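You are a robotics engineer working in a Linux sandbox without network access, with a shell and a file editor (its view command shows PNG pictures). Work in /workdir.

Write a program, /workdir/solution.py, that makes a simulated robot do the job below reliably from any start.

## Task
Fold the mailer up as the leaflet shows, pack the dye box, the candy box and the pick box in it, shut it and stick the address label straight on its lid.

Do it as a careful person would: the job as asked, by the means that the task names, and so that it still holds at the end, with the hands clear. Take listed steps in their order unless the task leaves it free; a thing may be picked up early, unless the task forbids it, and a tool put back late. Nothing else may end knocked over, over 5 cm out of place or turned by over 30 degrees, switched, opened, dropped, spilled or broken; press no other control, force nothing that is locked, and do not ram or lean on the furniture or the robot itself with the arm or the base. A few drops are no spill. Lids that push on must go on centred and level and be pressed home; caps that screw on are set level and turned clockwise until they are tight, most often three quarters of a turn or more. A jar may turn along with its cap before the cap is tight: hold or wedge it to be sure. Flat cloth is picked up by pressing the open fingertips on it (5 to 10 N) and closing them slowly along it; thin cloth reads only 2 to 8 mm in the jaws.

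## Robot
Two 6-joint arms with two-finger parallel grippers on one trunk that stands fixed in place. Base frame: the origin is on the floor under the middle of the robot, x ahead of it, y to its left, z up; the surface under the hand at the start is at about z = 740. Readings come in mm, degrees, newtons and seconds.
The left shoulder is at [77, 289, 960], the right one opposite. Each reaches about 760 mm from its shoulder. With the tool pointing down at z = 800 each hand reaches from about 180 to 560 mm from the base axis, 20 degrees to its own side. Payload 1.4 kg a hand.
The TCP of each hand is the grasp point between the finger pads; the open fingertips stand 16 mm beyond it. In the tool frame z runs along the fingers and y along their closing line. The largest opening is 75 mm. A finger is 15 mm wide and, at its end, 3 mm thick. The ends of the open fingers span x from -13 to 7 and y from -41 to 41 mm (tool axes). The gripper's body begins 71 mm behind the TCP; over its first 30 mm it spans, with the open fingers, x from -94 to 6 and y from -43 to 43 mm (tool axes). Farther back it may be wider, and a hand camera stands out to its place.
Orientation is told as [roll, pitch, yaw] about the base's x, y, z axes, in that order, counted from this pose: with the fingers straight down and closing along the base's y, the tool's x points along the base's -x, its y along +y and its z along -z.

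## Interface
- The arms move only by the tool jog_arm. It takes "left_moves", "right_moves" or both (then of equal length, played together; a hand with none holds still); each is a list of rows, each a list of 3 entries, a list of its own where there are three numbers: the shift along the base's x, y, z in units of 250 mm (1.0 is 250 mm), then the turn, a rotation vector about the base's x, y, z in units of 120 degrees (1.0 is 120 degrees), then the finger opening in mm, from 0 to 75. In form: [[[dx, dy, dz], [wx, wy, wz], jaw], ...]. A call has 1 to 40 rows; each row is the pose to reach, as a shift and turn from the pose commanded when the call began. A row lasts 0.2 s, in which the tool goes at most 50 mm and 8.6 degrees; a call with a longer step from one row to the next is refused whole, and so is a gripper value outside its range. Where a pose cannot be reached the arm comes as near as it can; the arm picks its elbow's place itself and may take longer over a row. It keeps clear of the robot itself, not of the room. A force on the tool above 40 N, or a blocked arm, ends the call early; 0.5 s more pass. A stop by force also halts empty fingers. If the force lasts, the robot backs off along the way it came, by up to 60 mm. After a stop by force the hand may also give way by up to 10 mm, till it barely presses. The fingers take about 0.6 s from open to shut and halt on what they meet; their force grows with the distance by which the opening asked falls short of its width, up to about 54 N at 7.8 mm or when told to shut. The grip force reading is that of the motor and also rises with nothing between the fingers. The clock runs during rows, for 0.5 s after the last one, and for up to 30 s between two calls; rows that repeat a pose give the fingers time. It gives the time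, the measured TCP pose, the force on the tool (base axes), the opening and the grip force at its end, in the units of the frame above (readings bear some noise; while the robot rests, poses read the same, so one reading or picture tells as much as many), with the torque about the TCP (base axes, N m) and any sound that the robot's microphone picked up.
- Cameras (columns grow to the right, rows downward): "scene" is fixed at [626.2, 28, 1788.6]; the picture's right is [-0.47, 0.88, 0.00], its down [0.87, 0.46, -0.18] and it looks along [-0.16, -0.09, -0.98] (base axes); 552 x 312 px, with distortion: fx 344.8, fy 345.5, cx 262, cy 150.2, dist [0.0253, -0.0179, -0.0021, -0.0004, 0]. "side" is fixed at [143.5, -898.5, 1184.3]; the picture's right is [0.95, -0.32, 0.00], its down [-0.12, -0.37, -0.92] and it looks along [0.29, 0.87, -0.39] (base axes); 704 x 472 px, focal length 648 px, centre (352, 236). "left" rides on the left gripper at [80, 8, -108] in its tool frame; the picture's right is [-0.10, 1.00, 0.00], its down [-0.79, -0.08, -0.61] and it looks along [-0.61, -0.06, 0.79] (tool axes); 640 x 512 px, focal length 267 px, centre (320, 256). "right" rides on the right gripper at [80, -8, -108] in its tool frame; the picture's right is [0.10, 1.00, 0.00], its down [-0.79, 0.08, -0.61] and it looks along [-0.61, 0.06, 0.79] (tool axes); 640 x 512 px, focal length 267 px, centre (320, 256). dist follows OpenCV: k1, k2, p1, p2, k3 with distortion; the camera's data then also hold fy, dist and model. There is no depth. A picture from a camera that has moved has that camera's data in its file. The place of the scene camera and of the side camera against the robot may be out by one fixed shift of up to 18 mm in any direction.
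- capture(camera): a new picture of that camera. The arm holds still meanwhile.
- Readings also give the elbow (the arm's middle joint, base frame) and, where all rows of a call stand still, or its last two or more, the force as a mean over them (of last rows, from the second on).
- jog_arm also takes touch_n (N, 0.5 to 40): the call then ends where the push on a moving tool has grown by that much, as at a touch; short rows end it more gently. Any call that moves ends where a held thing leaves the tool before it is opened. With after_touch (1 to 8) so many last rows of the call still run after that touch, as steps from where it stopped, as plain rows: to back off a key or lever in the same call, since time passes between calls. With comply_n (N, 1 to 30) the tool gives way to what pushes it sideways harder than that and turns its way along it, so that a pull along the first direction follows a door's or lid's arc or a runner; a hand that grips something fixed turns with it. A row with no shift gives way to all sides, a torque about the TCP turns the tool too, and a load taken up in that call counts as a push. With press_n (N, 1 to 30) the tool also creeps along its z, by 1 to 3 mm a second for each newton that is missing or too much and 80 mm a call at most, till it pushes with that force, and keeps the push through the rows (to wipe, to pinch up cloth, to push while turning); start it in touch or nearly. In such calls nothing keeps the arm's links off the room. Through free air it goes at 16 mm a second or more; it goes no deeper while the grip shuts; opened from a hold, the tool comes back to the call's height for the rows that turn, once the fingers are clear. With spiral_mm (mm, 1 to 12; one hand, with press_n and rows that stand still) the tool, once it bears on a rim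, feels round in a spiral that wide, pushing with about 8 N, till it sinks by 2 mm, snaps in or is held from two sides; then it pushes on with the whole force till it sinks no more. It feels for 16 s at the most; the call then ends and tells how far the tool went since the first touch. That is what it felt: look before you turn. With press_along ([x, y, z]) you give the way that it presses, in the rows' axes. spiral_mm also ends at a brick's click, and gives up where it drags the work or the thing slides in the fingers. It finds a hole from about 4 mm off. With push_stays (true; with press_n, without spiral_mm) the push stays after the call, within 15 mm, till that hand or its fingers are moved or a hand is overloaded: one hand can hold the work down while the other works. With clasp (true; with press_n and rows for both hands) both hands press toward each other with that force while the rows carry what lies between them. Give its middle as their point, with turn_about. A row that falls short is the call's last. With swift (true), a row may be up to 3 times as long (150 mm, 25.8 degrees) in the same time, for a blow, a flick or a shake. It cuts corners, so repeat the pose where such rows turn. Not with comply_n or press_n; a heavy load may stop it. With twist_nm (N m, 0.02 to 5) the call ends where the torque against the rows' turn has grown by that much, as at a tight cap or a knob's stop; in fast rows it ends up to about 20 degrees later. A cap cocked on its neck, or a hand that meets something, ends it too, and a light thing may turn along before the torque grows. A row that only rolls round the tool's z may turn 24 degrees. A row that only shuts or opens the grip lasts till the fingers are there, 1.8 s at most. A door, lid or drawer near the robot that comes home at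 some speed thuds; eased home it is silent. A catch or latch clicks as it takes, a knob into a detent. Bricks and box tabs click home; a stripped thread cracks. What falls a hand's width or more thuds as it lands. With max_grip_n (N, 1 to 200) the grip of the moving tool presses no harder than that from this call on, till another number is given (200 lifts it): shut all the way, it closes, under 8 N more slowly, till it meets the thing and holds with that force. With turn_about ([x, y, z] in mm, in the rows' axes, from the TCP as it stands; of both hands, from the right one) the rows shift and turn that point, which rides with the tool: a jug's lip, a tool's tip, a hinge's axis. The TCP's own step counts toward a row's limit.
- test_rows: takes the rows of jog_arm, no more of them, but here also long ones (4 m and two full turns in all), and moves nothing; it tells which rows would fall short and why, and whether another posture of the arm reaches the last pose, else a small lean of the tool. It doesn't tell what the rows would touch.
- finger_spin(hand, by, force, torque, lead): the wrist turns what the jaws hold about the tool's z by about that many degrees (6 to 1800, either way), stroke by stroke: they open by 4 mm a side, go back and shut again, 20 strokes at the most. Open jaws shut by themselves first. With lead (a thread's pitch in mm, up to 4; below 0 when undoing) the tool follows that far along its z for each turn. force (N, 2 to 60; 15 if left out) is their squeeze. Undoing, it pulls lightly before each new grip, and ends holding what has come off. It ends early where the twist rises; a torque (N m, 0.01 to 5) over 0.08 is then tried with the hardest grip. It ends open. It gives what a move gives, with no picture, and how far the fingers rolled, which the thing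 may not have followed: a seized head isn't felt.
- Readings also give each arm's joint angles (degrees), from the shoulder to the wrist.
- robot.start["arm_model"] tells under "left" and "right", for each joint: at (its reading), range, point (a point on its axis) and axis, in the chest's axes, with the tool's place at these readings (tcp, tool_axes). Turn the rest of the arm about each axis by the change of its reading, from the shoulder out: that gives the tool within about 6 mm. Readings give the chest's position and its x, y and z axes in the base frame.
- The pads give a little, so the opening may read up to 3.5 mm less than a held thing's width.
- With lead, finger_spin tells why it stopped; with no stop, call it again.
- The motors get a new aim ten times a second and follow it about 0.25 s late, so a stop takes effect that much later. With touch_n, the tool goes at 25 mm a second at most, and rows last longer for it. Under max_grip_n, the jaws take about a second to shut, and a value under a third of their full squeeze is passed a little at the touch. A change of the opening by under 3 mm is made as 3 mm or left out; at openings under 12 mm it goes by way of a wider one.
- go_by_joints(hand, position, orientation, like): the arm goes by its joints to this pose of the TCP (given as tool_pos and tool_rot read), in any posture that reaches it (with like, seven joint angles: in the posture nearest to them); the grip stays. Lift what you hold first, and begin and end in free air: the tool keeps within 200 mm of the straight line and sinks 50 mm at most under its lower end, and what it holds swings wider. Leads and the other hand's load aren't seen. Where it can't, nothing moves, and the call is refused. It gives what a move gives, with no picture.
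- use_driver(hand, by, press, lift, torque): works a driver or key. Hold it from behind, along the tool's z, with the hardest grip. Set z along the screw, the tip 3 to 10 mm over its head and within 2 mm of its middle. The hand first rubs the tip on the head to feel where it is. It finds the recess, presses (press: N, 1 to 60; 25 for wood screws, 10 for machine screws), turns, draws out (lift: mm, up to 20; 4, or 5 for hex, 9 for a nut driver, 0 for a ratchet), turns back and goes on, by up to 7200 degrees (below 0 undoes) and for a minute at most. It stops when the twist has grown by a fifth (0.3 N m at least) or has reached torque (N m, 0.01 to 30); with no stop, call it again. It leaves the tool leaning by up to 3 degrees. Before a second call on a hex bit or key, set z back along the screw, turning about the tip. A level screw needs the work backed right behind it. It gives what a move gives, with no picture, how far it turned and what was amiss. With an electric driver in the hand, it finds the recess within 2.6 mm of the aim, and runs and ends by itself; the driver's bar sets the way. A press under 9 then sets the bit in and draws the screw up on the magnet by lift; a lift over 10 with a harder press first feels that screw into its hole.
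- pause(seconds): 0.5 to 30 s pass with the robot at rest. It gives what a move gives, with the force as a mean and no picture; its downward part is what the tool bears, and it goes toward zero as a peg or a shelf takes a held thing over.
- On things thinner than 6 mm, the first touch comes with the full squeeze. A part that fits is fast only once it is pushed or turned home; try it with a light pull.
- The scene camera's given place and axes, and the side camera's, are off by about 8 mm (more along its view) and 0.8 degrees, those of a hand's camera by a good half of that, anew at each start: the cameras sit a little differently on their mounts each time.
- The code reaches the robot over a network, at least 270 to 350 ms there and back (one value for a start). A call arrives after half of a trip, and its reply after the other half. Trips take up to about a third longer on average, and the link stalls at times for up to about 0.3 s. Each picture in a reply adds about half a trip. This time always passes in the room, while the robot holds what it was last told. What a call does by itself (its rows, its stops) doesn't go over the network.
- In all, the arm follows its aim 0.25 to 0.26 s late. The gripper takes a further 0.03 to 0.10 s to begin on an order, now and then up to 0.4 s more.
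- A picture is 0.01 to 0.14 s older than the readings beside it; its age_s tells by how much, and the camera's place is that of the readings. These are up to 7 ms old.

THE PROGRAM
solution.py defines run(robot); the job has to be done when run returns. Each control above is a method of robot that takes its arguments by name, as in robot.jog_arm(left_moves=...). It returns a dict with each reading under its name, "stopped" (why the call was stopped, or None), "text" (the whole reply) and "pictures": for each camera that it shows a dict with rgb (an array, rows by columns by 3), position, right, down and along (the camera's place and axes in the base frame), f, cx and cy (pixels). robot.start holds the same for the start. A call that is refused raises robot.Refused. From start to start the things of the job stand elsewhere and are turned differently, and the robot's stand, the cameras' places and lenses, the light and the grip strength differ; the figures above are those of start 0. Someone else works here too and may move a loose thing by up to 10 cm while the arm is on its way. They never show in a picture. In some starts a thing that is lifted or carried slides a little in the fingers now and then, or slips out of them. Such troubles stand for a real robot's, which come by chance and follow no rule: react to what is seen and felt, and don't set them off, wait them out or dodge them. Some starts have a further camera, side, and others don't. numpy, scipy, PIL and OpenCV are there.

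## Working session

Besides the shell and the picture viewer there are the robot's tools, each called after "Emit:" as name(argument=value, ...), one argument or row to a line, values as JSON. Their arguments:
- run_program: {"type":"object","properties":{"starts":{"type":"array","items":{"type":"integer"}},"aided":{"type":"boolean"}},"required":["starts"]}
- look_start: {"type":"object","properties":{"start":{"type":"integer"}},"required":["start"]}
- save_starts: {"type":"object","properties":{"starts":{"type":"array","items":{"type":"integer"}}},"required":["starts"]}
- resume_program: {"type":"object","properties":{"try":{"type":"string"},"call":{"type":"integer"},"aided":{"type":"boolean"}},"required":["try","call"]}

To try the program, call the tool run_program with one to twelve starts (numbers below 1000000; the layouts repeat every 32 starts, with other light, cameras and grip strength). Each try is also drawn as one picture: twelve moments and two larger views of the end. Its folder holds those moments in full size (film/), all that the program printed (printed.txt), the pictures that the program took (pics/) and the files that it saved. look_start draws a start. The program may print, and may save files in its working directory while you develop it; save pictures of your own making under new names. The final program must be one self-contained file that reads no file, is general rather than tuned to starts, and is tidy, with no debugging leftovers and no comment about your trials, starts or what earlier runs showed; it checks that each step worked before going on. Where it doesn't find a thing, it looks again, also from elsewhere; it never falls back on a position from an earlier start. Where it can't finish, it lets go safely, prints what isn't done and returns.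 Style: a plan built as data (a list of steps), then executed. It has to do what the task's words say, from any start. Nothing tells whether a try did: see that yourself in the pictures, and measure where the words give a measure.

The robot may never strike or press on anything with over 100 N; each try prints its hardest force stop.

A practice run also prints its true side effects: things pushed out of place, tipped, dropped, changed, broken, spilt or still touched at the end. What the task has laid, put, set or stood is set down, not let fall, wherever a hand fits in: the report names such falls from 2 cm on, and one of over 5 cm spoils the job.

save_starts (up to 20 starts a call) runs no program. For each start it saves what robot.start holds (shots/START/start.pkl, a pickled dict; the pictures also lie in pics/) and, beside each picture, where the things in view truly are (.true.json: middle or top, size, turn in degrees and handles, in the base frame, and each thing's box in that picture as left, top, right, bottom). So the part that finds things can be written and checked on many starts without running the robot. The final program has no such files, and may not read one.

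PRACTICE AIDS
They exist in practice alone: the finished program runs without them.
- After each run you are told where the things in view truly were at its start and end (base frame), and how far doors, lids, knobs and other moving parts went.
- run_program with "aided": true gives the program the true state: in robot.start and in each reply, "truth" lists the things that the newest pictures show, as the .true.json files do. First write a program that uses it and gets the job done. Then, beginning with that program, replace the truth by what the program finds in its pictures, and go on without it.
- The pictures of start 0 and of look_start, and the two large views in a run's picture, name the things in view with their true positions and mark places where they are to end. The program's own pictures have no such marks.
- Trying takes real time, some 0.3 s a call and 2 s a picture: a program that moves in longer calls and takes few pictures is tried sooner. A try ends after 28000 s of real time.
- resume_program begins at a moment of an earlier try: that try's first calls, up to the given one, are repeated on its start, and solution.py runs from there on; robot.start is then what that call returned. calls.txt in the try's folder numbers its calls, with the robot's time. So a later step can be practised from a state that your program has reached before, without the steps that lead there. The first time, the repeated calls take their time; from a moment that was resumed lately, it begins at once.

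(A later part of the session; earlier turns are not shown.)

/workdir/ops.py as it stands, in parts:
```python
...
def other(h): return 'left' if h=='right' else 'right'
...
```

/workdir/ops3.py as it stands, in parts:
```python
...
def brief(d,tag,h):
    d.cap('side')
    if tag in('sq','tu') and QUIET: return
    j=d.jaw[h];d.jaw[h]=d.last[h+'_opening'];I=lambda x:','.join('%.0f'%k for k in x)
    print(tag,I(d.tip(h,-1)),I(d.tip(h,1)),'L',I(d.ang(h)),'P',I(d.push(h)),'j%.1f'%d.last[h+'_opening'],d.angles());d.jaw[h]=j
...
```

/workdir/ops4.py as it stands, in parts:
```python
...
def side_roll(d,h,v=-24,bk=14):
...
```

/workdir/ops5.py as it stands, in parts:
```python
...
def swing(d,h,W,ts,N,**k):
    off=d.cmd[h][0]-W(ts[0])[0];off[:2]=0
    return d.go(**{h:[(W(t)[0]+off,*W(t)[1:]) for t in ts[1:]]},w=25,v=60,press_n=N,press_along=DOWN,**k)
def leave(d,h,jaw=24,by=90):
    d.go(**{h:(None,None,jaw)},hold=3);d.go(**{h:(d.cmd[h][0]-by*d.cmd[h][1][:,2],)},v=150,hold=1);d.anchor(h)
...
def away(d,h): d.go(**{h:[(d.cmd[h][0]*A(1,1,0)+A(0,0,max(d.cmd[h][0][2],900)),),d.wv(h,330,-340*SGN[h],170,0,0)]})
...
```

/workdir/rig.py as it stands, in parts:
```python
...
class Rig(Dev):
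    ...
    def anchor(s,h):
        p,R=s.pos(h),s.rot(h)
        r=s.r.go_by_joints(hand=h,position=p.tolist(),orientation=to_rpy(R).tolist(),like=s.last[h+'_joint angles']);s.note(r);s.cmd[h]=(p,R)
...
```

```bash
cd /workdir; cat kin.py; cat ops.py; cat vis.py; cat cl.py geo.py; cat calfit.py; cat ms.py montage.py
```

```text
from lib import *
SIDE={'left':1,'right':-1}
LIM=np.array([[-148,173],[-88,118],[2,175],[-88,88],[2,178],[-118,118]],float)
def chain(h):
    s=SIDE[h]
    P=np.array([[60,300*s,960],[80,300*s,960],[80,300*s,1224],[20,300*s,1469],[20,300*s,1543],[20,300*s,1543]],float)
    Ax=np.array([[0,0,-s],[0,1,0],[0,1,0],[0,1,0],[-s,0,0],[0,1,0]],float)
    return P,Ax,A(64,133.7*s,1543),np.array([[1,0,0],[0,0,-s],[0,s,0]],float)
def fk(h,q,full=False):
    P,Ax,p,R=chain(h); Q=np.eye(3);t=np.zeros(3);pts=[];ax=[]
    for i in range(6):
        pts.append(Q@P[i]+t);ax.append(Q@Ax[i])
        r=rv(Ax[i]*q[i]); t=t+Q@(P[i]-r@P[i]);Q=Q@r
    return (Q@p+t,Q@R,np.array(pts),np.array(ax)) if full else (Q@p+t,Q@R)
def ik(h,p,R):
    s=SIDE[h];W=p-166.3*R[:,2]-44*R[:,0]-A(60,300*s,960)
    az=np.arctan2(W[1],W[0]);e=A(np.cos(az),np.sin(az),0);n=A(-e[1],e[0],0)
    z=R[:,2];q5=np.degrees(np.arccos(np.clip(-s*z@n,-1,1)))
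    pitch=np.arctan2(z@e,z[2])%(2*np.pi)
    r=W@e-20-74*np.sin(pitch);u=W[2]-74*np.cos(pitch);D=np.hypot(r,u);L1,L2=264,np.hypot(60,245)
    c=(D*D-L1*L1-L2*L2)/(2*L1*L2)
    if abs(c)>1: return None
    b=np.arccos(c);q2=np.arctan2(r,u)-np.arctan2(L2*np.sin(b),L1+L2*np.cos(b));q3=b+np.arctan2(60,245)
    x0=e*np.cos(pitch)-A(0,0,np.sin(pitch))
    q6=-s*np.degrees(np.arctan2(np.cross(x0,R[:,0])@z,x0@R[:,0]))
    return A(-s*np.degrees(az),np.degrees(q2),np.degrees(q3),np.degrees(pitch-q2-q3),q5,q6)
def margin(h,p,R):
    q=ik(h,np.asarray(p,float),R)
    if q is None: return -99
    return min((q-LIM[:,0]).min(),(LIM[:,1]-q).min(),q[2]-22)
def joints(r,h): return np.delete(np.array(r[h+'_joint angles']),2)
if __name__=='__main__':
    for s in (0,7,13):
        d=pickle.load(open(f'shots/{s}/start.pkl','rb'))
        for h in HANDS:
            q=joints(d,h);p,R=fk(h,q);print(p-d[h+'_tool_pos'],to_rpy(R)-d[h+'_tool_rot'],ik(h,p,R)-q)
    for pitch in (30,15,0,-15,-30,-45,-60,-75,-90):
        for z in (756,830,900):
            ok=[r for r in range(0,900,10) if margin('right',A(60+r,-300,z),rpy([0,pitch,0]))>2]
            print(pitch,z,(ok[0],ok[-1]) if ok else None,end=' | ')
        print()
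KP=A(320,320,320,36,15,12)
OFF28={'left':A(-0.15,1.14,-1.06,0.82,0.91,0.31),'right':A(-0.41,1.,-0.91,1.01,0.31,0.78)}
def to_cmd(h,p,R,off):
    q=ik(h,p,R)
    if q is None: print('unreachable',h,p);return p,R
    return fk(h,q-off)
def to_true(h,p,R,off): return fk(h,ik(h,p,R)+off)
def to_cmd_f(h,p,R,off,F,at):
    """command that brings the tool to p,R while it pushes with F (N) at the point at"""
    q=ik(h,p,R)
    if q is None: print('unreachable',h,p);return p,R
    _,_,P,Ax=fk(h,q,True);tau=(np.cross((at-P)/1000,F)*Ax).sum(1)
    return fk(h,q-off+np.degrees(tau/KP))
def est_force(h,pc,Rc,p,R,at):
    """force that the tool exerts at a point, from how far the joints trail the command"""
    q=ik(h,p,R)
    if q is None or ik(h,pc,Rc) is None: return np.zeros(3)
    tau=np.radians(ik(h,pc,Rc)-q)*KP;_,_,P,Ax=fk(h,q,True);J=np.cross(Ax,(at-P)/1000);w=1/A(1,1,1,.15,.1,.1)
    return np.linalg.lstsq(J*w[:,None],tau*w,rcond=None)[0]
def within_reach(h,p,R):
    """the pose itself, or the nearest one pitched about the fingertips that the arm reaches"""
    if margin(h,p,R)>.5: return p,R,0
    tip=p+16*R[:,2];e=tip-A(60,300*SIDE[h],0);n=A(-e[1],e[0],0)/np.hypot(e[0],e[1])
    for k in range(1,60):
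        for s in(1,-1):
            Q=rv(n*s*k)@R;q=tip-16*Q[:,2]
            if margin(h,q,Q)>.5: return q,Q,s*k
    return p,R,99
def to_cmd_f(h,p,R,off,F,at):
    p,R,k=within_reach(h,p,R)
    q=ik(h,p,R);_,_,P,Ax=fk(h,q,True);tau=(np.cross((at-P)/1000,F)*Ax).sum(1)
    return fk(h,q-off+np.degrees(tau/KP))
def to_cmd(h,p,R,off): return to_cmd_f(h,p,R,off,np.zeros(3),p)
Dev.clamp=staticmethod(within_reach)
from rig import *
rad=np.radians
def cs(a): return A(np.cos(rad(a)),np.sin(rad(a)))
def other(h): return 'left' if h=='right' else 'right'
def drag(d,h,goal,yaw=-90):
    for k in range(3):
        d.look();e=A(*goal,0)-A(*d.c[:2],0)
        if np.linalg.norm(e)<8: break
        d.hold(h,20,30,0,0,0,70,n=8);d.rel(h,e*(1+12/np.linalg.norm(e)),v=40,hold=2);d.say('drag',h);d.up(h,30)
    d.look()
def lift(d,h,at,L,top,o,I=20):
    """at(r,z) gives the tip place r out from the hinge; the edge is carried up by friction"""
    d.mv(h,(*at(L+10,60),*o),(*at(L+10,14),*o),hold=2);z0=d.land(h,*at(L+10,0)[:2],*o)
    d.mv(h,(*at(L+10,z0),*o),(*at(L+2-I,z0-.5),*o),v=25,hold=2);d.say(' edge',h)
    d.mv(h,*[(*at(L*cs(a)[0]+2-I*cs(a*.7)[0],z0+L*cs(a)[1]),*o) for a in np.linspace(0,top,8)],v=25,hold=1);d.say(' top',h)
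    d.mv(h,(*at(L*cs(top)[0]+8,L*cs(top)[1]+4),*o),(*at(L+18,L*cs(top)[1]),*o),v=80);d.say(' free')
def push(d,h,at,L,top,o,z=8):
    r=L-13;a0=np.degrees(np.arcsin(z/r))
    d.mv(h,(*at(L+18,z+25),*o),(*at(L+12,z),*o),hold=1)
    d.mv(h,*[(*at(*(r*cs(a)+A(0,1.4))),*o) for a in np.arange(a0,top+1,(top-a0)/10)],v=40,hold=3);d.say(' over',h)
    d.mv(h,*[(*at(*((r+k)*cs(a))),*o) for a,k in((min(top-30,100),8),(min(top-45,70),20),(min(top-45,60),45))],v=80);d.say(' rest')
def hold_base(d,h,v=38): d.hold(h,122,v,0,-1.5,0,70,n=16);d.say('hold',h)
def front_lift(d):
    d.mv('right',(160,-100,160,60));d.mv('left',(60,45,150,90,20))
    d.hold('left',-15,45,90,20,0,0,n=18);d.cap('side');d.look()
    lift(d,'right',lambda r,z:(30,-59-r,z),69.5,70,lambda a:(90,8,a/3),I=22)
    d.mv('right',(100,-130,130,90));d.up('left',100)
def front_over(d):
    h='right';o=(90,15,0,0,0)
    d.mv(h,(88,-135,80,*o),(88,-135,25,*o),hold=1)
    d.mv(h,*[(88,v,z,*o) for v,z in((-118,28),(-103,38),(-80,46),(-60,48),(-40,46),(-19,32))],v=50,hold=4);d.say('front over',h,-1)
    d.mv(h,(88,-45,55,*o),(88,-85,60,*o),(88,-90,110,*o),v=80,hold=1);d.say('front rest')
def front_ear(d,h):
    W=[(100+r*np.cos(rad(a)),-63+r*np.sin(rad(a)),z,y) for a,r,z,y in((-50,55,42,-30),(-10,38,42,-30),(30,36,42,-20),(60,36,42,-10),(90,36,42,0),(120,36,42,15),(140,36,42,30))]
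    d.mv(h,(*W[0][:2],110,W[0][3]),W[0]);d.mv(h,*W[1:],v=50,hold=3);d.say('ear over',h)
    d.mv(h,W[4],W[3],(*W[3][:2],110,0),v=80,hold=1);d.say('ear rest')
def side_lift(d,h):
    d.mv(h,(256,0,110));lift(d,h,lambda r,z:(173.3+r,0,z),74,80,lambda a:(0,a/5,0),I=18)
def move_box(d,h,name,to):
    t=d.T[name];x,y,_=t['centre'];mid=-SGN[h]*-45;yaw=(t['yaw']-mid+90)%180-90+mid
    d.go(**{h:[d.wv(h,x,y,80,yaw,74),d.wv(h,x,y,25,yaw,74)]},hold=1);d.go(**{h:d.wv(h,x,y,4,yaw,74)},v=60,hold=1)
    d.go(**{h:(None,None,0)},hold=3,max_grip_n=20);d.say('grip',h)
    d.go(**{h:[d.wv(h,x,y,50,yaw,0),d.wv(h,*to[:2],50,to[2],0)]});d.go(**{h:d.wv(h,*to[:2],3,to[2],0)},v=50,hold=1)
    d.go(**{h:(None,None,74)},hold=2,max_grip_n=200);d.up(h,80);print(d.T[name])
def ear_lift(d,h,sv,top=100):
    at=lambda r,z:(100+r,sv*88,z);b=-8*(sv<0)
    d.mv(h,(165,sv*88,110));lift(d,h,at,53.5,52,(0,0,b));push(d,h,at,53.5,top,(0,25,b))
def ear_raise(d,h,sv,top,ear=62,r=45,n=30):
    """pinch the standing ear and swing its wall up"""
    e=rad(ear);u=100+n*np.cos(e);nn=n*np.sin(e);lean=90-ear
    P=lambda a,j:(u,sv*(59+r*cs(a)[0]-nn*cs(a)[1]),1.4+r*cs(a)[1]+nn*cs(a)[0],0,lean,(-8-.3*a) if sv<0 else .5*a,j)
    p=P(0,44);d.mv(h,(u+25,p[1],100,*p[3:]),(u+12,*p[1:]),hold=1);d.say(' around',h)
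    d.mv(h,P(0,0),v=20,hold=4,max_grip_n=8);d.say(' pinched',h)
    d.mv(h,*[P(a,0) for a in np.linspace(0,top,8)],v=30,hold=2);d.say(' raised',h)
    return P(top,0)
def front_stroke(d,h,u,top,out=0,N=20,b=3,g=14):
    d.mv(h,(u,-130,60,90,out,b,75,-1),(u,-130,12,90,out,b,75,-1),hold=1)
    def W(v0,a,N,fp,j=75,jj=75,dz=0):
        p,R,_=d.wf(h,(u,v0,2.8+dz,90,out,-a,jj,1),(0,0,-N),fp);return p,R,j
    dz=d.settle(h,lambda dz:W(-54,-b,N,0,dz=dz-1),N)-1
    d.go(**{h:W(-56,-b,N,0,55,70,dz)},hold=5,max_grip_n=g);d.say2('squeezed',h)
    d.go(**{h:[W(-56,a,N,1,55,70,dz) for a in np.linspace(-b,top,9)]},w=20,hold=1);d.say2('turned',h)
    d.go(**{h:[W(-56,a,N*.6,1,55,70,dz) for a in np.linspace(top,top*.4,4)]},w=30,hold=0)
    d.go(**{h:W(-56,top*.4,N*.5,1,75,75,dz)},hold=2,max_grip_n=200);d.up(h,40);d.cap('side');d.look();print(d.angles())
def front_fork(d,h,u,a0,out=0,b=2,last=-30):
    depth=69.5*cs(a0)[1]
    def P(a,b):
        al=rad(max(0,90-a-b));j=depth*np.tan(al)+2.8/np.cos(al)
        return A(-59,1.4)+69.5*A(-cs(a)[0],cs(a)[1])+depth*A(cs(b)[1],-cs(b)[0])-1.4*cs(b),min(j,69)
    def W(a,b,N=0,jaw=0,dz=0):
        E,j=P(a,b);p,R,_=d.wf(h,(u,E[0]+4,E[1]+dz,90,out*np.clip((a-90)/(-last),0,1),b,j,-1),(0,0,-N),1);return p,R,jaw
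    d.mv(h,(u,-129,70,90,0,b,75,-1),(u,-129,15,90,0,b,75,-1),hold=1)
    dz=d.settle(h,lambda dz:W(a0,b,6,75,dz),6);d.say2('around',h)
    d.go(**{h:W(a0,b,6,0,dz)},hold=4,max_grip_n=30);d.say2('fork',h)
    a1=a0
    for a in np.linspace(a0,90-b,5)[1:]:
        d.go(**{h:[W(x,b,3) for x in np.linspace(a1,a,4)[1:]]},v=30,hold=1);d.say2('fork %d'%a,h);a1=a
    d.go(**{h:W(90-b,b,3)},hold=3,max_grip_n=200);d.say2('firm',h)
    for a in(105,90-last):
        d.go(**{h:[W(a-8,98-a,3),W(a,90-a,3)]},v=30,w=20,hold=1);d.say2('twist %d'%a,h)
from rect import *
from scipy.ndimage import map_coordinates
def mirror(p): return [(-u,v) for u,v in p[::-1]]
def sym(p): return p+mirror(p)
def flipv(p): return [(u,-v) for u,v in p[::-1]]
EAR=[(100,61.5),(149.5,61.5),(153.5,65.5),(153.5,110.5),(129,124),(100,126.5)]
WING=[(92.5,131.5),(104.6,133.6),(114.7,138.6),(124.8,146.1),(134.9,156.2),(152.8,180.8),(152.8,214.5),(92.5,236.3)]
# name: parent, hinge point, hinge axis, outline (anticlockwise)
PANELS={'base':(None,(0,0),(1,0),sym([(103.3,-59),(103.3,59)])),
 'front':('base',(0,-59),(-1,0),[(0,-118.2),(7.3,-121.2),(10.3,-128.5),(100,-128.5),(100,-59),(-100,-59),(-100,-128.5),(-10.3,-128.5),(-7.3,-121.2)]),
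 'back':('base',(0,59),(1,0),sym([(100,59),(100,129.2)])),
 'lid':('back',(0,129.2),(1,0),sym([(92.5,129.2),(92.5,243.6)])),
 'flap':('lid',(0,243.6),(1,0),sym([(88.7,243.6),(88.7,287),(86,296),(79,303.5),(70,306.6)]))}
for s,n in((1,'R'),(-1,'L')):
    f=(lambda p:p) if s>0 else mirror
    for k,par,u,poly in(('outer','base',103.3,[(103.3,-59.2),(173.3,-59.2),(173.3,59.2),(103.3,59.2)]),('top','outer'+n,173.3,[(173.3,-56),(180.1,-55.7),(180.1,55.7),(173.3,56)]),
        ('inner','top'+n,180.1,[(180.1,-55.7),(247.3,-53),(247.3,53),(180.1,55.7)]),('bear','back',100,EAR),('fear','front',100,flipv(EAR)),('wing','lid',92.5,WING)):
        PANELS[k+n]=(par,(s*u,0),(0,-s),f(poly))
TRUE={'front':'front wall','back':'back wall','lid':'lid','flap':'tuck flap'}
for n,w in(('R','right'),('L','left')):
    for k,t in(('outer','outer wall'),('top','wall top'),('inner','inner wall'),('bear','back ear'),('fear','front ear'),('wing','lid wing')): TRUE[k+n]=w+' '+t
def frames(ang):
    F={}
    for k,(par,h,a,_) in PANELS.items():
        if par is None: F[k]=(np.eye(3),np.zeros(3));continue
        R,t=F[par];h=A(*h,0);r=rv(A(*a,0)*ang.get(k,0.));F[k]=(R@r,t+R@(h-r@h))
    return F
def inside(poly,P):
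    poly=np.asarray(poly);a=poly;b=np.roll(poly,-1,0);x=P[:,0,None];y=P[:,1,None]
    with np.errstate(all='ignore'):
        return (((a[:,1]>y)!=(b[:,1]>y))&(x<(b[:,0]-a[:,0])*(y-a[:,1])/(b[:,1]-a[:,1])+a[:,0])).sum(1)%2==1
def edge_samples(step=5):
    S={}
    for k,(_,_,_,poly) in PANELS.items():
        p=np.array(poly,float);o=[]
        for a,b in zip(p,np.roll(p,-1,0)):
            L=np.linalg.norm(b-a);n=max(1,int(L/step));t=(b-a)/L
            for i in range(n): o.append([*(a+(b-a)*(i+.5)/n),*t])
        S[k]=np.array(o)
    return S
SAMPLES=edge_samples()
def covered(F,eye,X,skip=None):
    """is there card on the ray from eye through X (mailer frame)"""
    hit=np.zeros(len(X),bool);D=X-eye
    for k,(R,t) in F.items():
        e=(eye-t)@R;d=D@R
        with np.errstate(all='ignore'): s=-e[2]/d[:,2]
        hit|=(s>0)&inside(PANELS[k][3],e[:2]+s[:,None]*d[:,:2])
    return hit
def redness(rgb):
    f=rgb.astype(np.float32);return f[...,0]-1.7*f[...,1]
def moved(p,x,pivot):
    """camera p after a turn x[3:] (degrees) about pivot and a shift x[:3]"""
    r=rv(x[3:]);q=dict(p);q['position']=pivot+r@(p['position']-pivot)+x[:3]
    for k in('right','down','along'): q[k]=r@p[k]
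    return q
def silhouette(p,c,Q,ang,gap=4):
    F=frames(ang);eye=(p['position']-c)@Q;X=[];T=[];N=[];K=[];Lc=[]
    for k,(R,t) in F.items():
        s=SAMPLES[k];z=np.zeros((len(s),1));x=np.hstack([s[:,:2],z]);tg=np.hstack([s[:,2:],z])@R.T;w=x@R.T+t
        n=np.cross(tg,w-eye);n/=np.linalg.norm(n,axis=1)[:,None]
        n*=np.sign((n*(np.hstack([s[:,3:],-s[:,2:3],z])@R.T)).sum(1))[:,None]
        x[:,2]=1.4*np.sign(n@R[:,2])
        X.append(x@R.T+t);T.append(tg);N.append(n);K+=[k]*len(s);Lc.append(x)
    X,T,N,Lc=map(np.vstack,(X,T,N,Lc));K=np.array(K)
    ok=~covered(F,eye,X+N*1.)&~covered(F,eye,X+N*gap)&((X@Q.T+c-p['position'])@p['along']>40)
    return X[ok],N[ok],K[ok],Lc[ok]
def search(p,red,Xw,Nw,reach):
    a=project(p,Xw);n=project(p,Xw+Nw)-a;sc=np.linalg.norm(n,axis=1);n/=sc[:,None]
    ts=np.arange(-reach-3,reach+3.01,.5);pts=a[:,None]+n[:,None]*ts[None,:,None]
    v=map_coordinates(red,[pts[...,1],pts[...,0]],order=1,cval=np.nan)
    g=map_coordinates(p['rgb'][...,1],[pts[...,1],pts[...,0]],order=1,output=np.float32)
    r=v+1.7*g
    i=np.arange(6,len(ts)-7)
    good=(v[:,i]>0)&(v[:,i+1]<=0)&(v[:,i-5]>.12*r[:,i-5]+4)&(v[:,i+6]<-.1*r[:,i+6]-4)&(r[:,i+6]>.5*r[:,i-5])
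    cost=np.where(good,np.abs(ts[i]),1e9);j=cost.argmin(1);k=np.arange(len(a));ok=cost[k,j]<1e8;j=i[j]
    with np.errstate(all='ignore'): t=ts[j]+.5*v[k,j]/(v[k,j]-v[k,j+1])
    return ok,a+n*t[:,None],n
def fit_camera(p,c,Q,ang={},reaches=(25,14,8,4,3,2),prior=(15,15,15,5,5,5)):
    red=cv2.GaussianBlur(redness(p['rgb']),(0,0),.7);x=np.zeros(6);pv=p['position'];W=np.diag(1/np.array(prior,float)**2)
    for reach in reaches:
        q=moved(p,x,pv);X,N,K,_=silhouette(q,c,Q,ang);Xw=X@Q.T+c
        ok,m,n=search(q,red,Xw,N@Q.T,reach);Xw,m,n=Xw[ok],m[ok],n[ok]
        res=lambda x:((project(moved(p,x,pv),Xw)-m)*n).sum(1)
        for it in range(4):
            r=res(x);J=np.array([(res(x+e*.01)-r)/.01 for e in np.eye(6)]).T
            s=max(.6,reach/4);w=1/(1+(r/s)**2)/s**2/4
            H=J.T@(J*w[:,None]);x=x-np.linalg.solve(H+W,J.T@(w*r)+W@x)
    return moved(p,x,pv),x,H,res(x),m
def draw(p,c,Q,ang={},im=None,col=(255,255,0),s=1):
    im=cv2.resize(p['rgb'][...,::-1],None,fx=s,fy=s,interpolation=cv2.INTER_CUBIC) if im is None else im
    for k,(R,t) in frames(ang).items():
        P=np.array([[*a,1.4] for a in PANELS[k][3]])@R.T+t;W=P@Q.T+c
        if ((W-p['position'])@p['along']).min()>10: cv2.polylines(im,[(((project(p,W)+.5)*s-.5)*16).astype(np.int32)],True,col,1,cv2.LINE_AA,4)
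    return im
if __name__=='__main__':
    L=pickle.load(open('runs/006_start28/log.pkl','rb'));c,Q=A(398,-48,741.4),Rz(-91);O=[]
    for l in L:
        p=l['pic'];t0=time.time();q,x,H,r,m=fit_camera(p,c,Q);h=l['cam']
        s=''
        if h in HANDS:
            t=np.array(l['read'][h+'_tool_pos'])+16*rpy(l['read'][h+'_tool_rot'])[:,2];s=p['position']+rv(x[3:])@(t-p['position'])+x[:3]-t
            O.append((h,l['read'],p,q,x,H))
        print(h,x,len(r),'%.2f'%np.median(abs(r)),'tip',s,joints(l['read'],h).round() if h in HANDS else '')
    print(time.time()-t0);pickle.dump(O,open('v/fits.pkl','wb'))
from geo import *
from ops6 import Rx,Ry,BASE_R,cs,MIR,S_front,S_ear,S_side
def CL(tip,R,j,ang,c=(370,0),yaw=-90,f=0,h='right',lim=14,n=3,skip=(),ign=()):
    tip=A(*tip);p=tip-R@A(0,-f*j/2,16)
    if h=='left': p,R=MIR@p,MIR@R@np.diag([1,-1.,1])
    Q=Rz(yaw);c0=A(*c,740);p=c0+Q@p;R=Q@R
    G={k:v for k,v in arm_parts(h,p,R,j).items() if not k.startswith(ign) or not ign};M={k:v for k,v in mailer_parts(c0+A(0,0,1.4),Q,ang).items() if k not in skip}
    low=min((v[:,2].min()-740,k) for k,v in G.items() if k[0]!='f' or k[1]!='0')
    return 'm%d low %s%.0f %s %s'%(margin(h,p,R),low[1],low[0],clear(G,M,lim,n),clear({k:v for k,v in G.items() if k!='upper'},robot_parts(),25,1) or '')
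"""offline clearance checker and drawing (development only)"""
from vis import *
from scipy.spatial import ConvexHull
import itertools
def box(x,y,z): return np.array(list(itertools.product(x,y,z)),float)
SEC=[(16,-5.5,2),(-6,-29,5.5),(-28,-56,14),(-44,-94,23),(-55,-94,24.5)]
def grip_parts(jaw):
    o={}
    for s in(1,-1):
        for i,(a,b) in enumerate(zip(SEC,SEC[1:])):
            o['f%d%+d'%(i,s)]=np.vstack([box((x,6.5),(s*jaw/2,s*(jaw/2+t)),(z,)) for z,x,t in(a,b)])
    o['body']=box((-94,7),(-43,43),(-53,-81))
    c=np.radians(np.arange(0,360,45))
    o['motor']=np.array([(-44+30*np.cos(a),30*np.sin(a),z) for a in c for z in(-81,-205)])
    o['stick']=box((-15,80),(-6,6),(-119,-131));o['cam']=box((76,108),(-20,20),(-106,-140))
    return o
def capsule(a,b,r):
    d=(b-a)/np.linalg.norm(b-a);e=np.cross(d,[.3,.5,.8]);e/=np.linalg.norm(e);f=np.cross(d,e)
    c=np.radians(np.arange(0,360,45))
    return np.array([p+r*(np.cos(t)*e+np.sin(t)*f) for t in c for p in(a,b)]+[a-d*r*.7,b+d*r*.7])
def arm_parts(h,p,R,jaw):
    o={k:v@R.T+p for k,v in grip_parts(jaw).items()};q=ik(h,p,R)
    if q is not None:
        _,_,P,Ax=fk(h,q,True)
        o['upper']=capsule(P[1],P[2],48);o['fore']=capsule(P[2],P[3],38);o['wrist']=capsule(P[3],P[4],38)
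    return o
def mailer_parts(c,Q,ang):
    o={}
    for k,(R,t) in frames(ang).items():
        o[k]=(np.array([(*a,z) for a in PANELS[k][3] for z in(-1.4,1.4)])@R.T+t)@Q.T+c
    return o
def gap(a,b):
    """distance between convex point sets, negative when they overlap"""
    ca,cb=a.mean(0),b.mean(0);far=np.linalg.norm(ca-cb)-np.linalg.norm(a-ca,axis=1).max()-np.linalg.norm(b-cb,axis=1).max()
    if far>110: return far
    E=ConvexHull((a[:,None]-b[None]).reshape(-1,3),qhull_options='QJ').equations
    return E[:,3].max()
def clear(Aa,Bb,lim=10,n=4):
    o=sorted((round(gap(a,b)),k,l) for k,a in Aa.items() for l,b in Bb.items())
    seen=set();r=[]
    for g,k,l in o:
        if g<lim and l not in seen: seen.add(l);r.append('%s/%s %d'%(k,l,g))
    return r[:n]
def view(groups,c,az,el,s=1.,size=(460,420),z0=60):
    im=np.full((size[1],size[0],3),235,np.uint8)
    al=A(np.cos(np.radians(el))*np.cos(np.radians(az)),np.cos(np.radians(el))*np.sin(np.radians(az)),-np.sin(np.radians(el)))
    r=A(np.sin(np.radians(az)),-np.cos(np.radians(az)),0);dn=np.cross(al,r);zb=np.full(size[::-1],1e9)
    Y,X=np.mgrid[:size[1],:size[0]]
    for col,parts in groups:
        for k,P in parts.items():
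            W=(P-c-A(0,0,z0))@np.array([r,dn,al]).T*s+A(size[0]/2,size[1]/2,0);H=ConvexHull(W,qhull_options='QJ')
            for tri,e in zip(H.simplices,H.equations):
                if e[2]>-.02: continue
                m=np.zeros(size[::-1],np.uint8);cv2.fillConvexPoly(m,W[tri,:2].round().astype(np.int32),1)
                i=np.nonzero(m);z=-(e[0]*i[1]+e[1]*i[0]+e[3])/e[2];ok=z<zb[i];i=(i[0][ok],i[1][ok]);zb[i]=z[ok]
                im[i]=np.array(col)*(.6+.4*abs(e[:3]@A(.35,.55,.75)))
    return im
def robot_parts():
    o={'slab':box((-200,166),(-450,450),(795,855))}
    for s in(1,-1): o['col%+d'%s]=capsule(A(60,300*s,860),A(70,300*s,960),50)
    return o
from vis import *
from scipy.optimize import least_squares
O=pickle.load(open('v/fits.pkl','rb'))
def gtorque(h,q):
    p,R,P,Ax=fk(h,q,True)
    ms=[(1.2,(P[1]+P[2])/2,2),(1.0,(P[2]+P[3])/2,3),(.45,(P[3]+P[4])/2,4),(.4,P[4],5),(.7,P[4]+80*R[:,2],6)]
    return np.array([sum(np.cross(c-P[i],A(0,0,-9.81*m))@Ax[i] for m,c,n in ms if i<n)/1000 for i in range(6)])
for h in HANDS:
  D=[o for o in O if o[0]==h][:9]
  for mode in(0,1,2):
    def res(z,show=False):
        out=[z[:3]/8,z[3:6]/.5,z[6:12]/2,z[12:15]/.3]
        for _,rd,p,q,x,H in D:
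            t=np.array(rd[h+'_tool_pos']);R=rpy(rd[h+'_tool_rot']);q0=ik(h,t,R)
            dq=z[6:12]*(mode>0)
            if mode>1: dq=dq+np.r_[0,z[12:15],0,0]*gtorque(h,q0)
            t1,R1=fk(h,q0+dq)
            pos=t1+R1@(R.T@(p['position']-t)+z[:3]);Rc=R1@rv(z[3:6])@R.T
            e=np.r_[pos-p['position'],logR(Rc)]-x
            C=np.linalg.inv(H)+np.diag([.5,.5,.5,.1,.1,.1])**2
            out.append(np.linalg.cholesky(np.linalg.inv(C)).T@e)
            if show: print('    ',e,np.sqrt(np.diag(C)))
        return np.concatenate(out)
    r=least_squares(res,np.zeros(15));np.set_printoptions(precision=2)
    print(h,mode,'%.1f'%r.cost,r.x[:3],r.x[3:6],r.x[6:12],r.x[12:]);np.set_printoptions(precision=1)
  res(r.x,True)
import sys,glob,cv2
from montage import montage
# ms.py run cols x0,y0,x1,y1 scale idx...   (indices into the side pictures of a run)
run=sorted(glob.glob('runs/%s_*'%sys.argv[1]))[0];F=sorted(glob.glob(run+'/pics/*_side.png'),key=lambda f:int(f.split('/')[-1].split('_')[0]))
x0,y0,x1,y1=map(int,sys.argv[3].split(','));idx=[int(i) for i in sys.argv[5:]] or range(len(F))
montage([cv2.imread(F[i])[y0:y1,x0:x1] for i in idx],int(sys.argv[2]),'v/m.png',float(sys.argv[4]),[str(i) for i in idx])
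import sys,cv2,numpy as np
def montage(files,cols,out,scale=1.0,labels=None):
    ims=[cv2.imread(f) if isinstance(f,str) else f for f in files]
    ims=[cv2.resize(i,None,fx=scale,fy=scale,interpolation=cv2.INTER_AREA if scale<1 else cv2.INTER_CUBIC) for i in ims]
    h=max(i.shape[0] for i in ims);w=max(i.shape[1] for i in ims)
    rows=(len(ims)+cols-1)//cols
    M=np.zeros((rows*h,cols*w,3),np.uint8)
    for k,i in enumerate(ims):
        r,c=divmod(k,cols);M[r*h:r*h+i.shape[0],c*w:c*w+i.shape[1]]=i
        l=labels[k] if labels else (files[k][-28:] if isinstance(files[k],str) else str(k))
        cv2.putText(M,l,(c*w+4,r*h+14),0,0.45,(0,255,255),1)
    cv2.imwrite(out,M)
if __name__=='__main__':
    montage(sys.argv[4:],int(sys.argv[2]),sys.argv[1],float(sys.argv[3]))
```

View /workdir/start0/pics/000_scene.png

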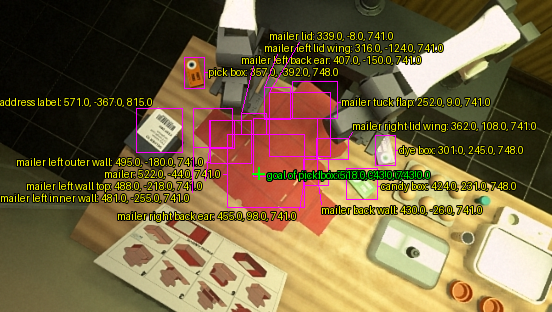

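```bash
cd /workdir; cat runs/074_start28/printed.txt; tail -70 runs/074_start28/calls.txt | cut -c1-150; ls runs/074_start28 runs/074_start28/film
```

```text
  >  t=465 M[355.0, -17.0] -92.0 t0 FW=80 RBE=78 RFE=-8 RIW=17
ear 67,-29,16 67,-29,16 L 5,0 P -2,-1,-6 j0.0 M[354 -17 741] y-92.0 t0 FW=76 LBE=79 LFE=-6 RBE=78 RFE=140
  >  t=493 M[354.0, -17.0] -92.0 t0 FW=76 LBE=79 LFE=-6 LIW=17 RBE=78 RFE=76 RIW=17
push 79,-62,48 79,-62,48 L 0,12 P 0,0,-0 j0.0 M[354 -17 741] y-92.0 t0 FW=88 LBE=79 LFE=-6 RFE=76 RIW=17
  >  t=503 M[354.0, -17.0] -92.0 t0 FW=80 LBE=79 LFE=-6 LIW=17 RBE=78 RFE=76 RIW=17
  >  t=509 M[355.0, -16.0] -92.0 t0 FW=80 LBE=79 LFE=-6 LIW=17 RBE=78 RFE=76 RIW=17
pinch 106,71,30 108,71,30 L 11,-15 P 1,1,4 j2.0 M[354 -14 742] y-92.0 t0 FW=80 LBE=79 LFE=-6 LIW=17 LLWw=1 RIW=17
up 102,42,34 104,43,34 L 3,14 P -5,12,-26 j2.0 M[339 -13 741] y-92.0 t0 BW=28 FW=80 LBE=87 LFE=-6 LIW=17 LLWw=1 RIW=17
up 99,34,33 101,34,33 L -0,35 P -4,16,-25 j2.0 M[341 -14 741] y-93.0 t0 BW=49 FW=80 LBE=91 LFE=-6 LIW=17 LLWw=1 RBE=78
up 95,39,29 97,39,29 L -0,44 P 2,-10,-1 j2.0 M[354 -18 742] y-92.0 t0 BW=58 FW=80 LBE=90 LFE=-6 LIW=17 LLWw=1 RIW=17
  >  t=525 M[354.0, -18.0] -92.0 t0 BW=58 FW=80 LBE=90 LFE=-6 LIW=17 RBE=78 RFE=76 RIW=17
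low 267,-26,4 267,-26,4 L 42,13 P -2,1,-1 j0.0 M[354 -19 742] y-92.0 t0 BW=58 FW=80 LBE=90 LFE=-6 LIW=17 LLWw=1 RIW=17
a 197,-23,80 197,-23,80 L 43,14 P -0,-1,1 j0.0 M[355 -18 743] y-92.0 t1 BW=59 LBE=91 LFE=-6 LLWw=1 LOW=1 RFE=76 RIW=31 ROW=25 RWT=8
b 113,-27,115 159,-18,77 L 42,13 P -5,3,-6 j59.7 M[353 -17 744] y-93.0 t1 BW=59 LBE=92 LFE=-6 LOW=2 RBE=78 RFE=83 RIW=31 ROW=70 RWT=8
c 65,-28,88 118,-18,47 L 39,13 P -5,3,-9 j67.0 M[353 -17 741] y-93.0 t0 BW=59 LBE=91 LFE=-6 LOW=1 RBE=96 RFE=102 RIW=50 ROW=93 RWT=17
d 49,-26,66 111,-19,42 L 22,14 P 1,1,-8 j67.0 M[354 -17 741] y-93.0 t0 FW=75 LBE=91 LFE=-6 LOW=1 RBE=101 RFE=111 RIW=76 ROW=95 RWT=28
e 51,-24,46 101,-21,37 L 11,14 P 4,2,-16 j50.5 M[354 -17 741] y-93.0 t0 FW=75 LBE=91 LFE=-6 LOW=1 RBE=90 RFE=90 RIW=108 ROW=90 RWT=18
f 60,-24,38 103,-23,33 L 7,14 P 7,3,-22 j43.5 M[354 -17 741] y-93.0 t0 FW=75 LBE=91 LFE=-6 LOW=1 RBE=89 RFE=89 RIW=111 ROW=89 RWT=22
g 61,-27,34 102,-26,31 L 4,13 P -1,7,-35 j41.5 M[354 -17 741] y-93.0 t0 FW=75 LBE=91 LFE=-6 LOW=1 RBE=90 RFE=90 RIW=111 ROW=90 RWT=25
[]
   ! stopped in row 3 (right hand): the held thing left the tool; the commanded pose is now the []
  >  t=554 M[364.0, -33.0] -89.0 t1 BW=60 FW=75 LBE=86 LFE=-4 LIW=17 RBE=90 RFE=76 RIW=65 ROW=52 RWT=15
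248 444.9 s jog_arm
249 451.7 s jog_arm
250 452.1 s capture
251 456.1 s jog_arm
252 457.5 s jog_arm
253 458.5 s go_by_joints
254 460.2 s jog_arm
255 462.0 s jog_arm
256 463.6 s jog_arm
257 464.6 s go_by_joints
258 465.0 s capture
259 465.4 s capture
260 465.9 s capture
261 466.4 s capture
262 467.5 s go_by_joints
263 468.6 s go_by_joints
264 472.4 s jog_arm
265 475.8 s jog_arm
266 478.0 s jog_arm
267 479.3 s jog_arm
268 479.6 s capture
269 482.6 s jog_arm
270 488.8 s jog_arm
271 489.1 s capture
272 492.9 s jog_arm
273 493.2 s capture
274 493.7 s capture
275 498.7 s jog_arm
276 500.9 s jog_arm
277 501.2 s capture
278 502.8 s jog_arm
279 503.1 s capture
280 503.6 s capture
281 507.2 s jog_arm
282 509.2 s jog_arm
283 509.5 s capture
284 510.0 s capture
285 512.2 s jog_arm
286 513.8 s jog_arm
287 515.8 s jog_arm
288 516.1 s capture
289 518.9 s jog_arm
290 519.2 s capture
291 521.4 s jog_arm
292 521.7 s capture
293 524.9 s jog_arm
294 525.2 s capture
295 525.7 s capture
296 526.2 s capture
297 528.6 s jog_arm
298 530.2 s jog_arm
299 530.5 s capture
300 534.3 s jog_arm
301 534.6 s capture
302 537.5 s jog_arm
303 537.8 s capture
304 541.1 s jog_arm
305 541.4 s capture
306 543.2 s jog_arm
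307 543.5 s capture
308 545.3 s jog_arm
309 545.6 s capture
310 547.2 s jog_arm
311 547.6 s capture
312 549.7 s jog_arm
313 550.0 s capture
314 551.8 s jog_arm
315 553.6 s jog_arm
316 553.9 s capture
317 554.4 s capture
runs/074_start28:
calls.txt
film
film.png
pics
printed.txt
solution.py

runs/074_start28/film:
00_465s.png
01_465s.png
02_466s.png
03_466s.png
04_493s.png
05_494s.png
06_504s.png
07_510s.png
08_526s.png
09_526s.png
10_554s.png
11_555s.png
```

```bash
cd /workdir; ls runs/074_start28/pics | grep side.png | wc -l; python ms.py 074 4 250,110,560,400 1.3; 
```

```text
21
```

View /workdir/v/m.png

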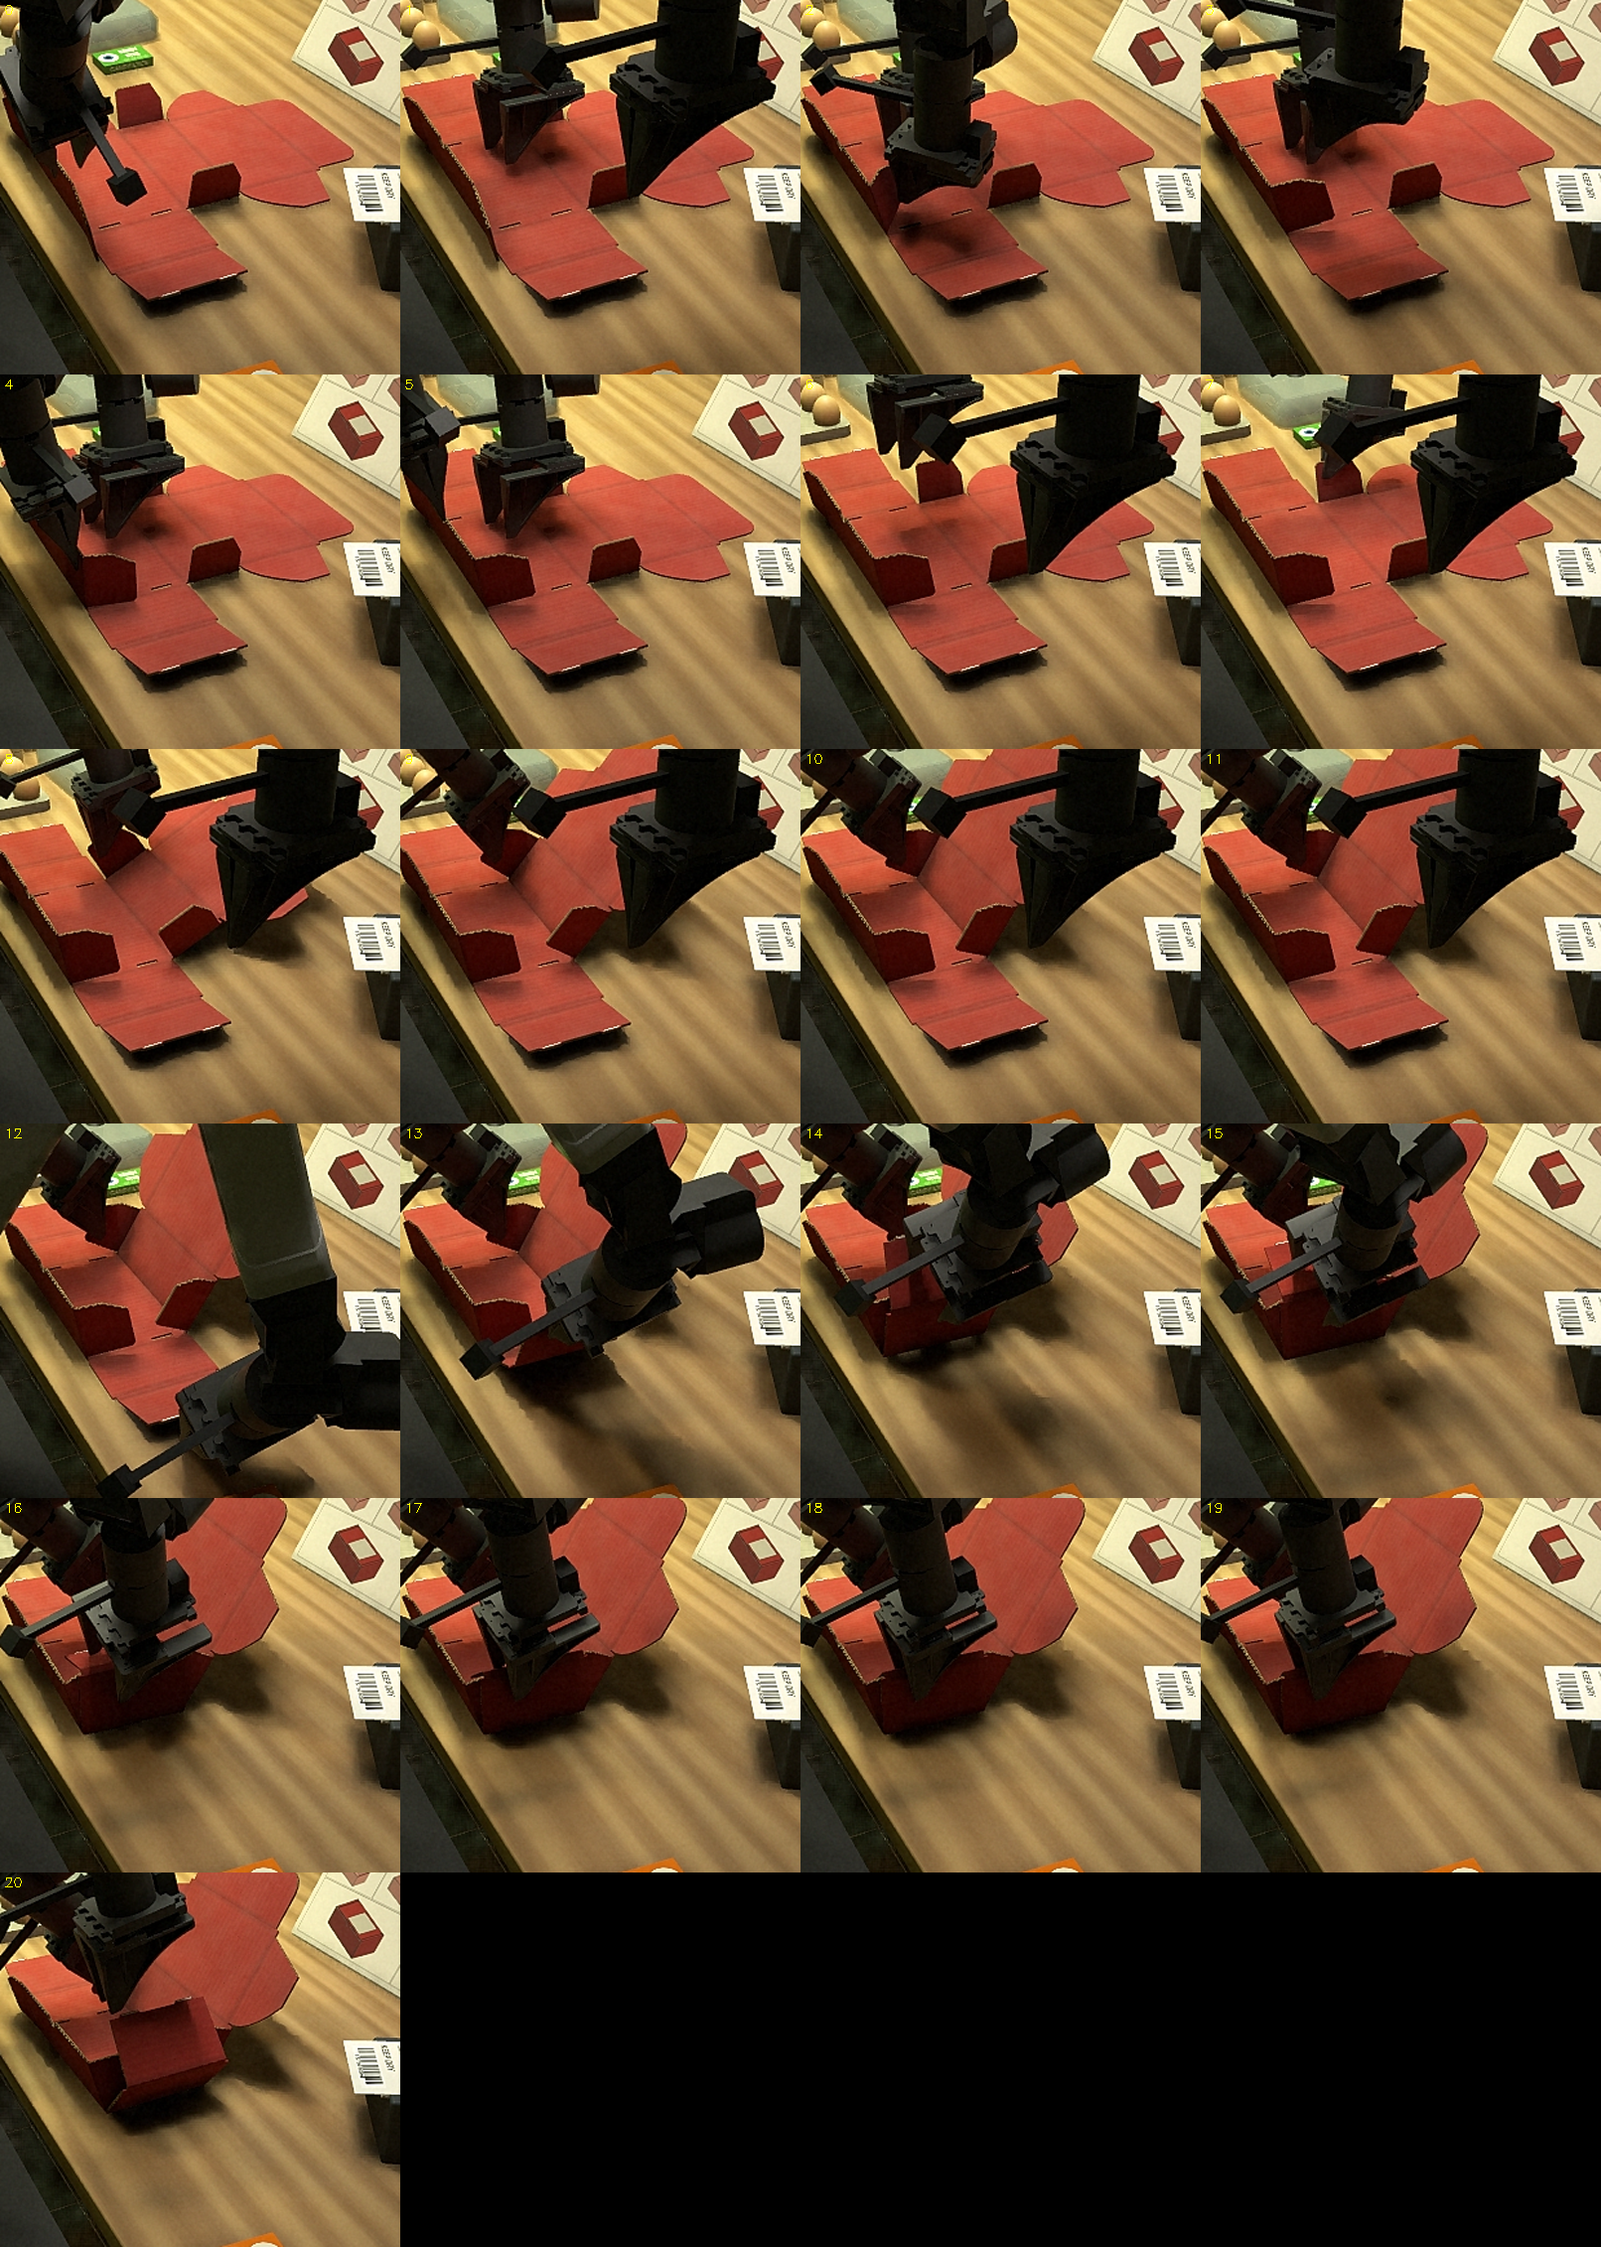

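```bash
cd /workdir; cat > ops7.py <<'E'
from ops6 import *
def ear_grip(d,h,t0,l0,a=17,b=40):
    e0=now(d,h+' back ear')
    def W(t,j=0,out=0):
        e=e0+(90-e0)*min(1,(t-t0)/30)
        R=Rx(t)@Ry(90-e)@Rx(l0-t0)@BASE_R;c=A(0,59,1.4)+Rx(t)@A(100+b*cs(e)[0],a,b*cs(e)[1])
        return wp(d,h,c+(8-out)*R[:,2],R,j)
    go=lambda W,**k:d.go(**{h:W},**k)
    go([W(t0,30,90),W(t0,30,40)]);go(W(t0,30),v=80,hold=1);go(W(t0),hold=4,max_grip_n=200);brief(d,'pinch',h)
    return W
def back_up(d,h,t1=36,end=89):
    o=other(h)
    W=ear_grip(d,o,0,-15);swing(d,o,W,np.linspace(0,t1,6),8,hold=4,push_stays=True);brief(d,'up',o);see(d)
    t=now(d,'back wall');W=ear_grip(d,h,t,t-46)
    leave(d,o,by=70);away(d,o);brief(d,'left',h)
    swing(d,h,W,np.linspace(t,end,8),14,hold=6,push_stays=True);brief(d,'up',h);see(d)
E
cat > solution.py <<'E'
import sys; sys.path.insert(0,'/workdir')
from ops7 import *
def run(robot):
    d=Rig(robot);see(d);d.anchor('right');d.anchor('left')
    back_up(d,'left')
    side_roll(d,'right')
E
```

```text
(no output)
```

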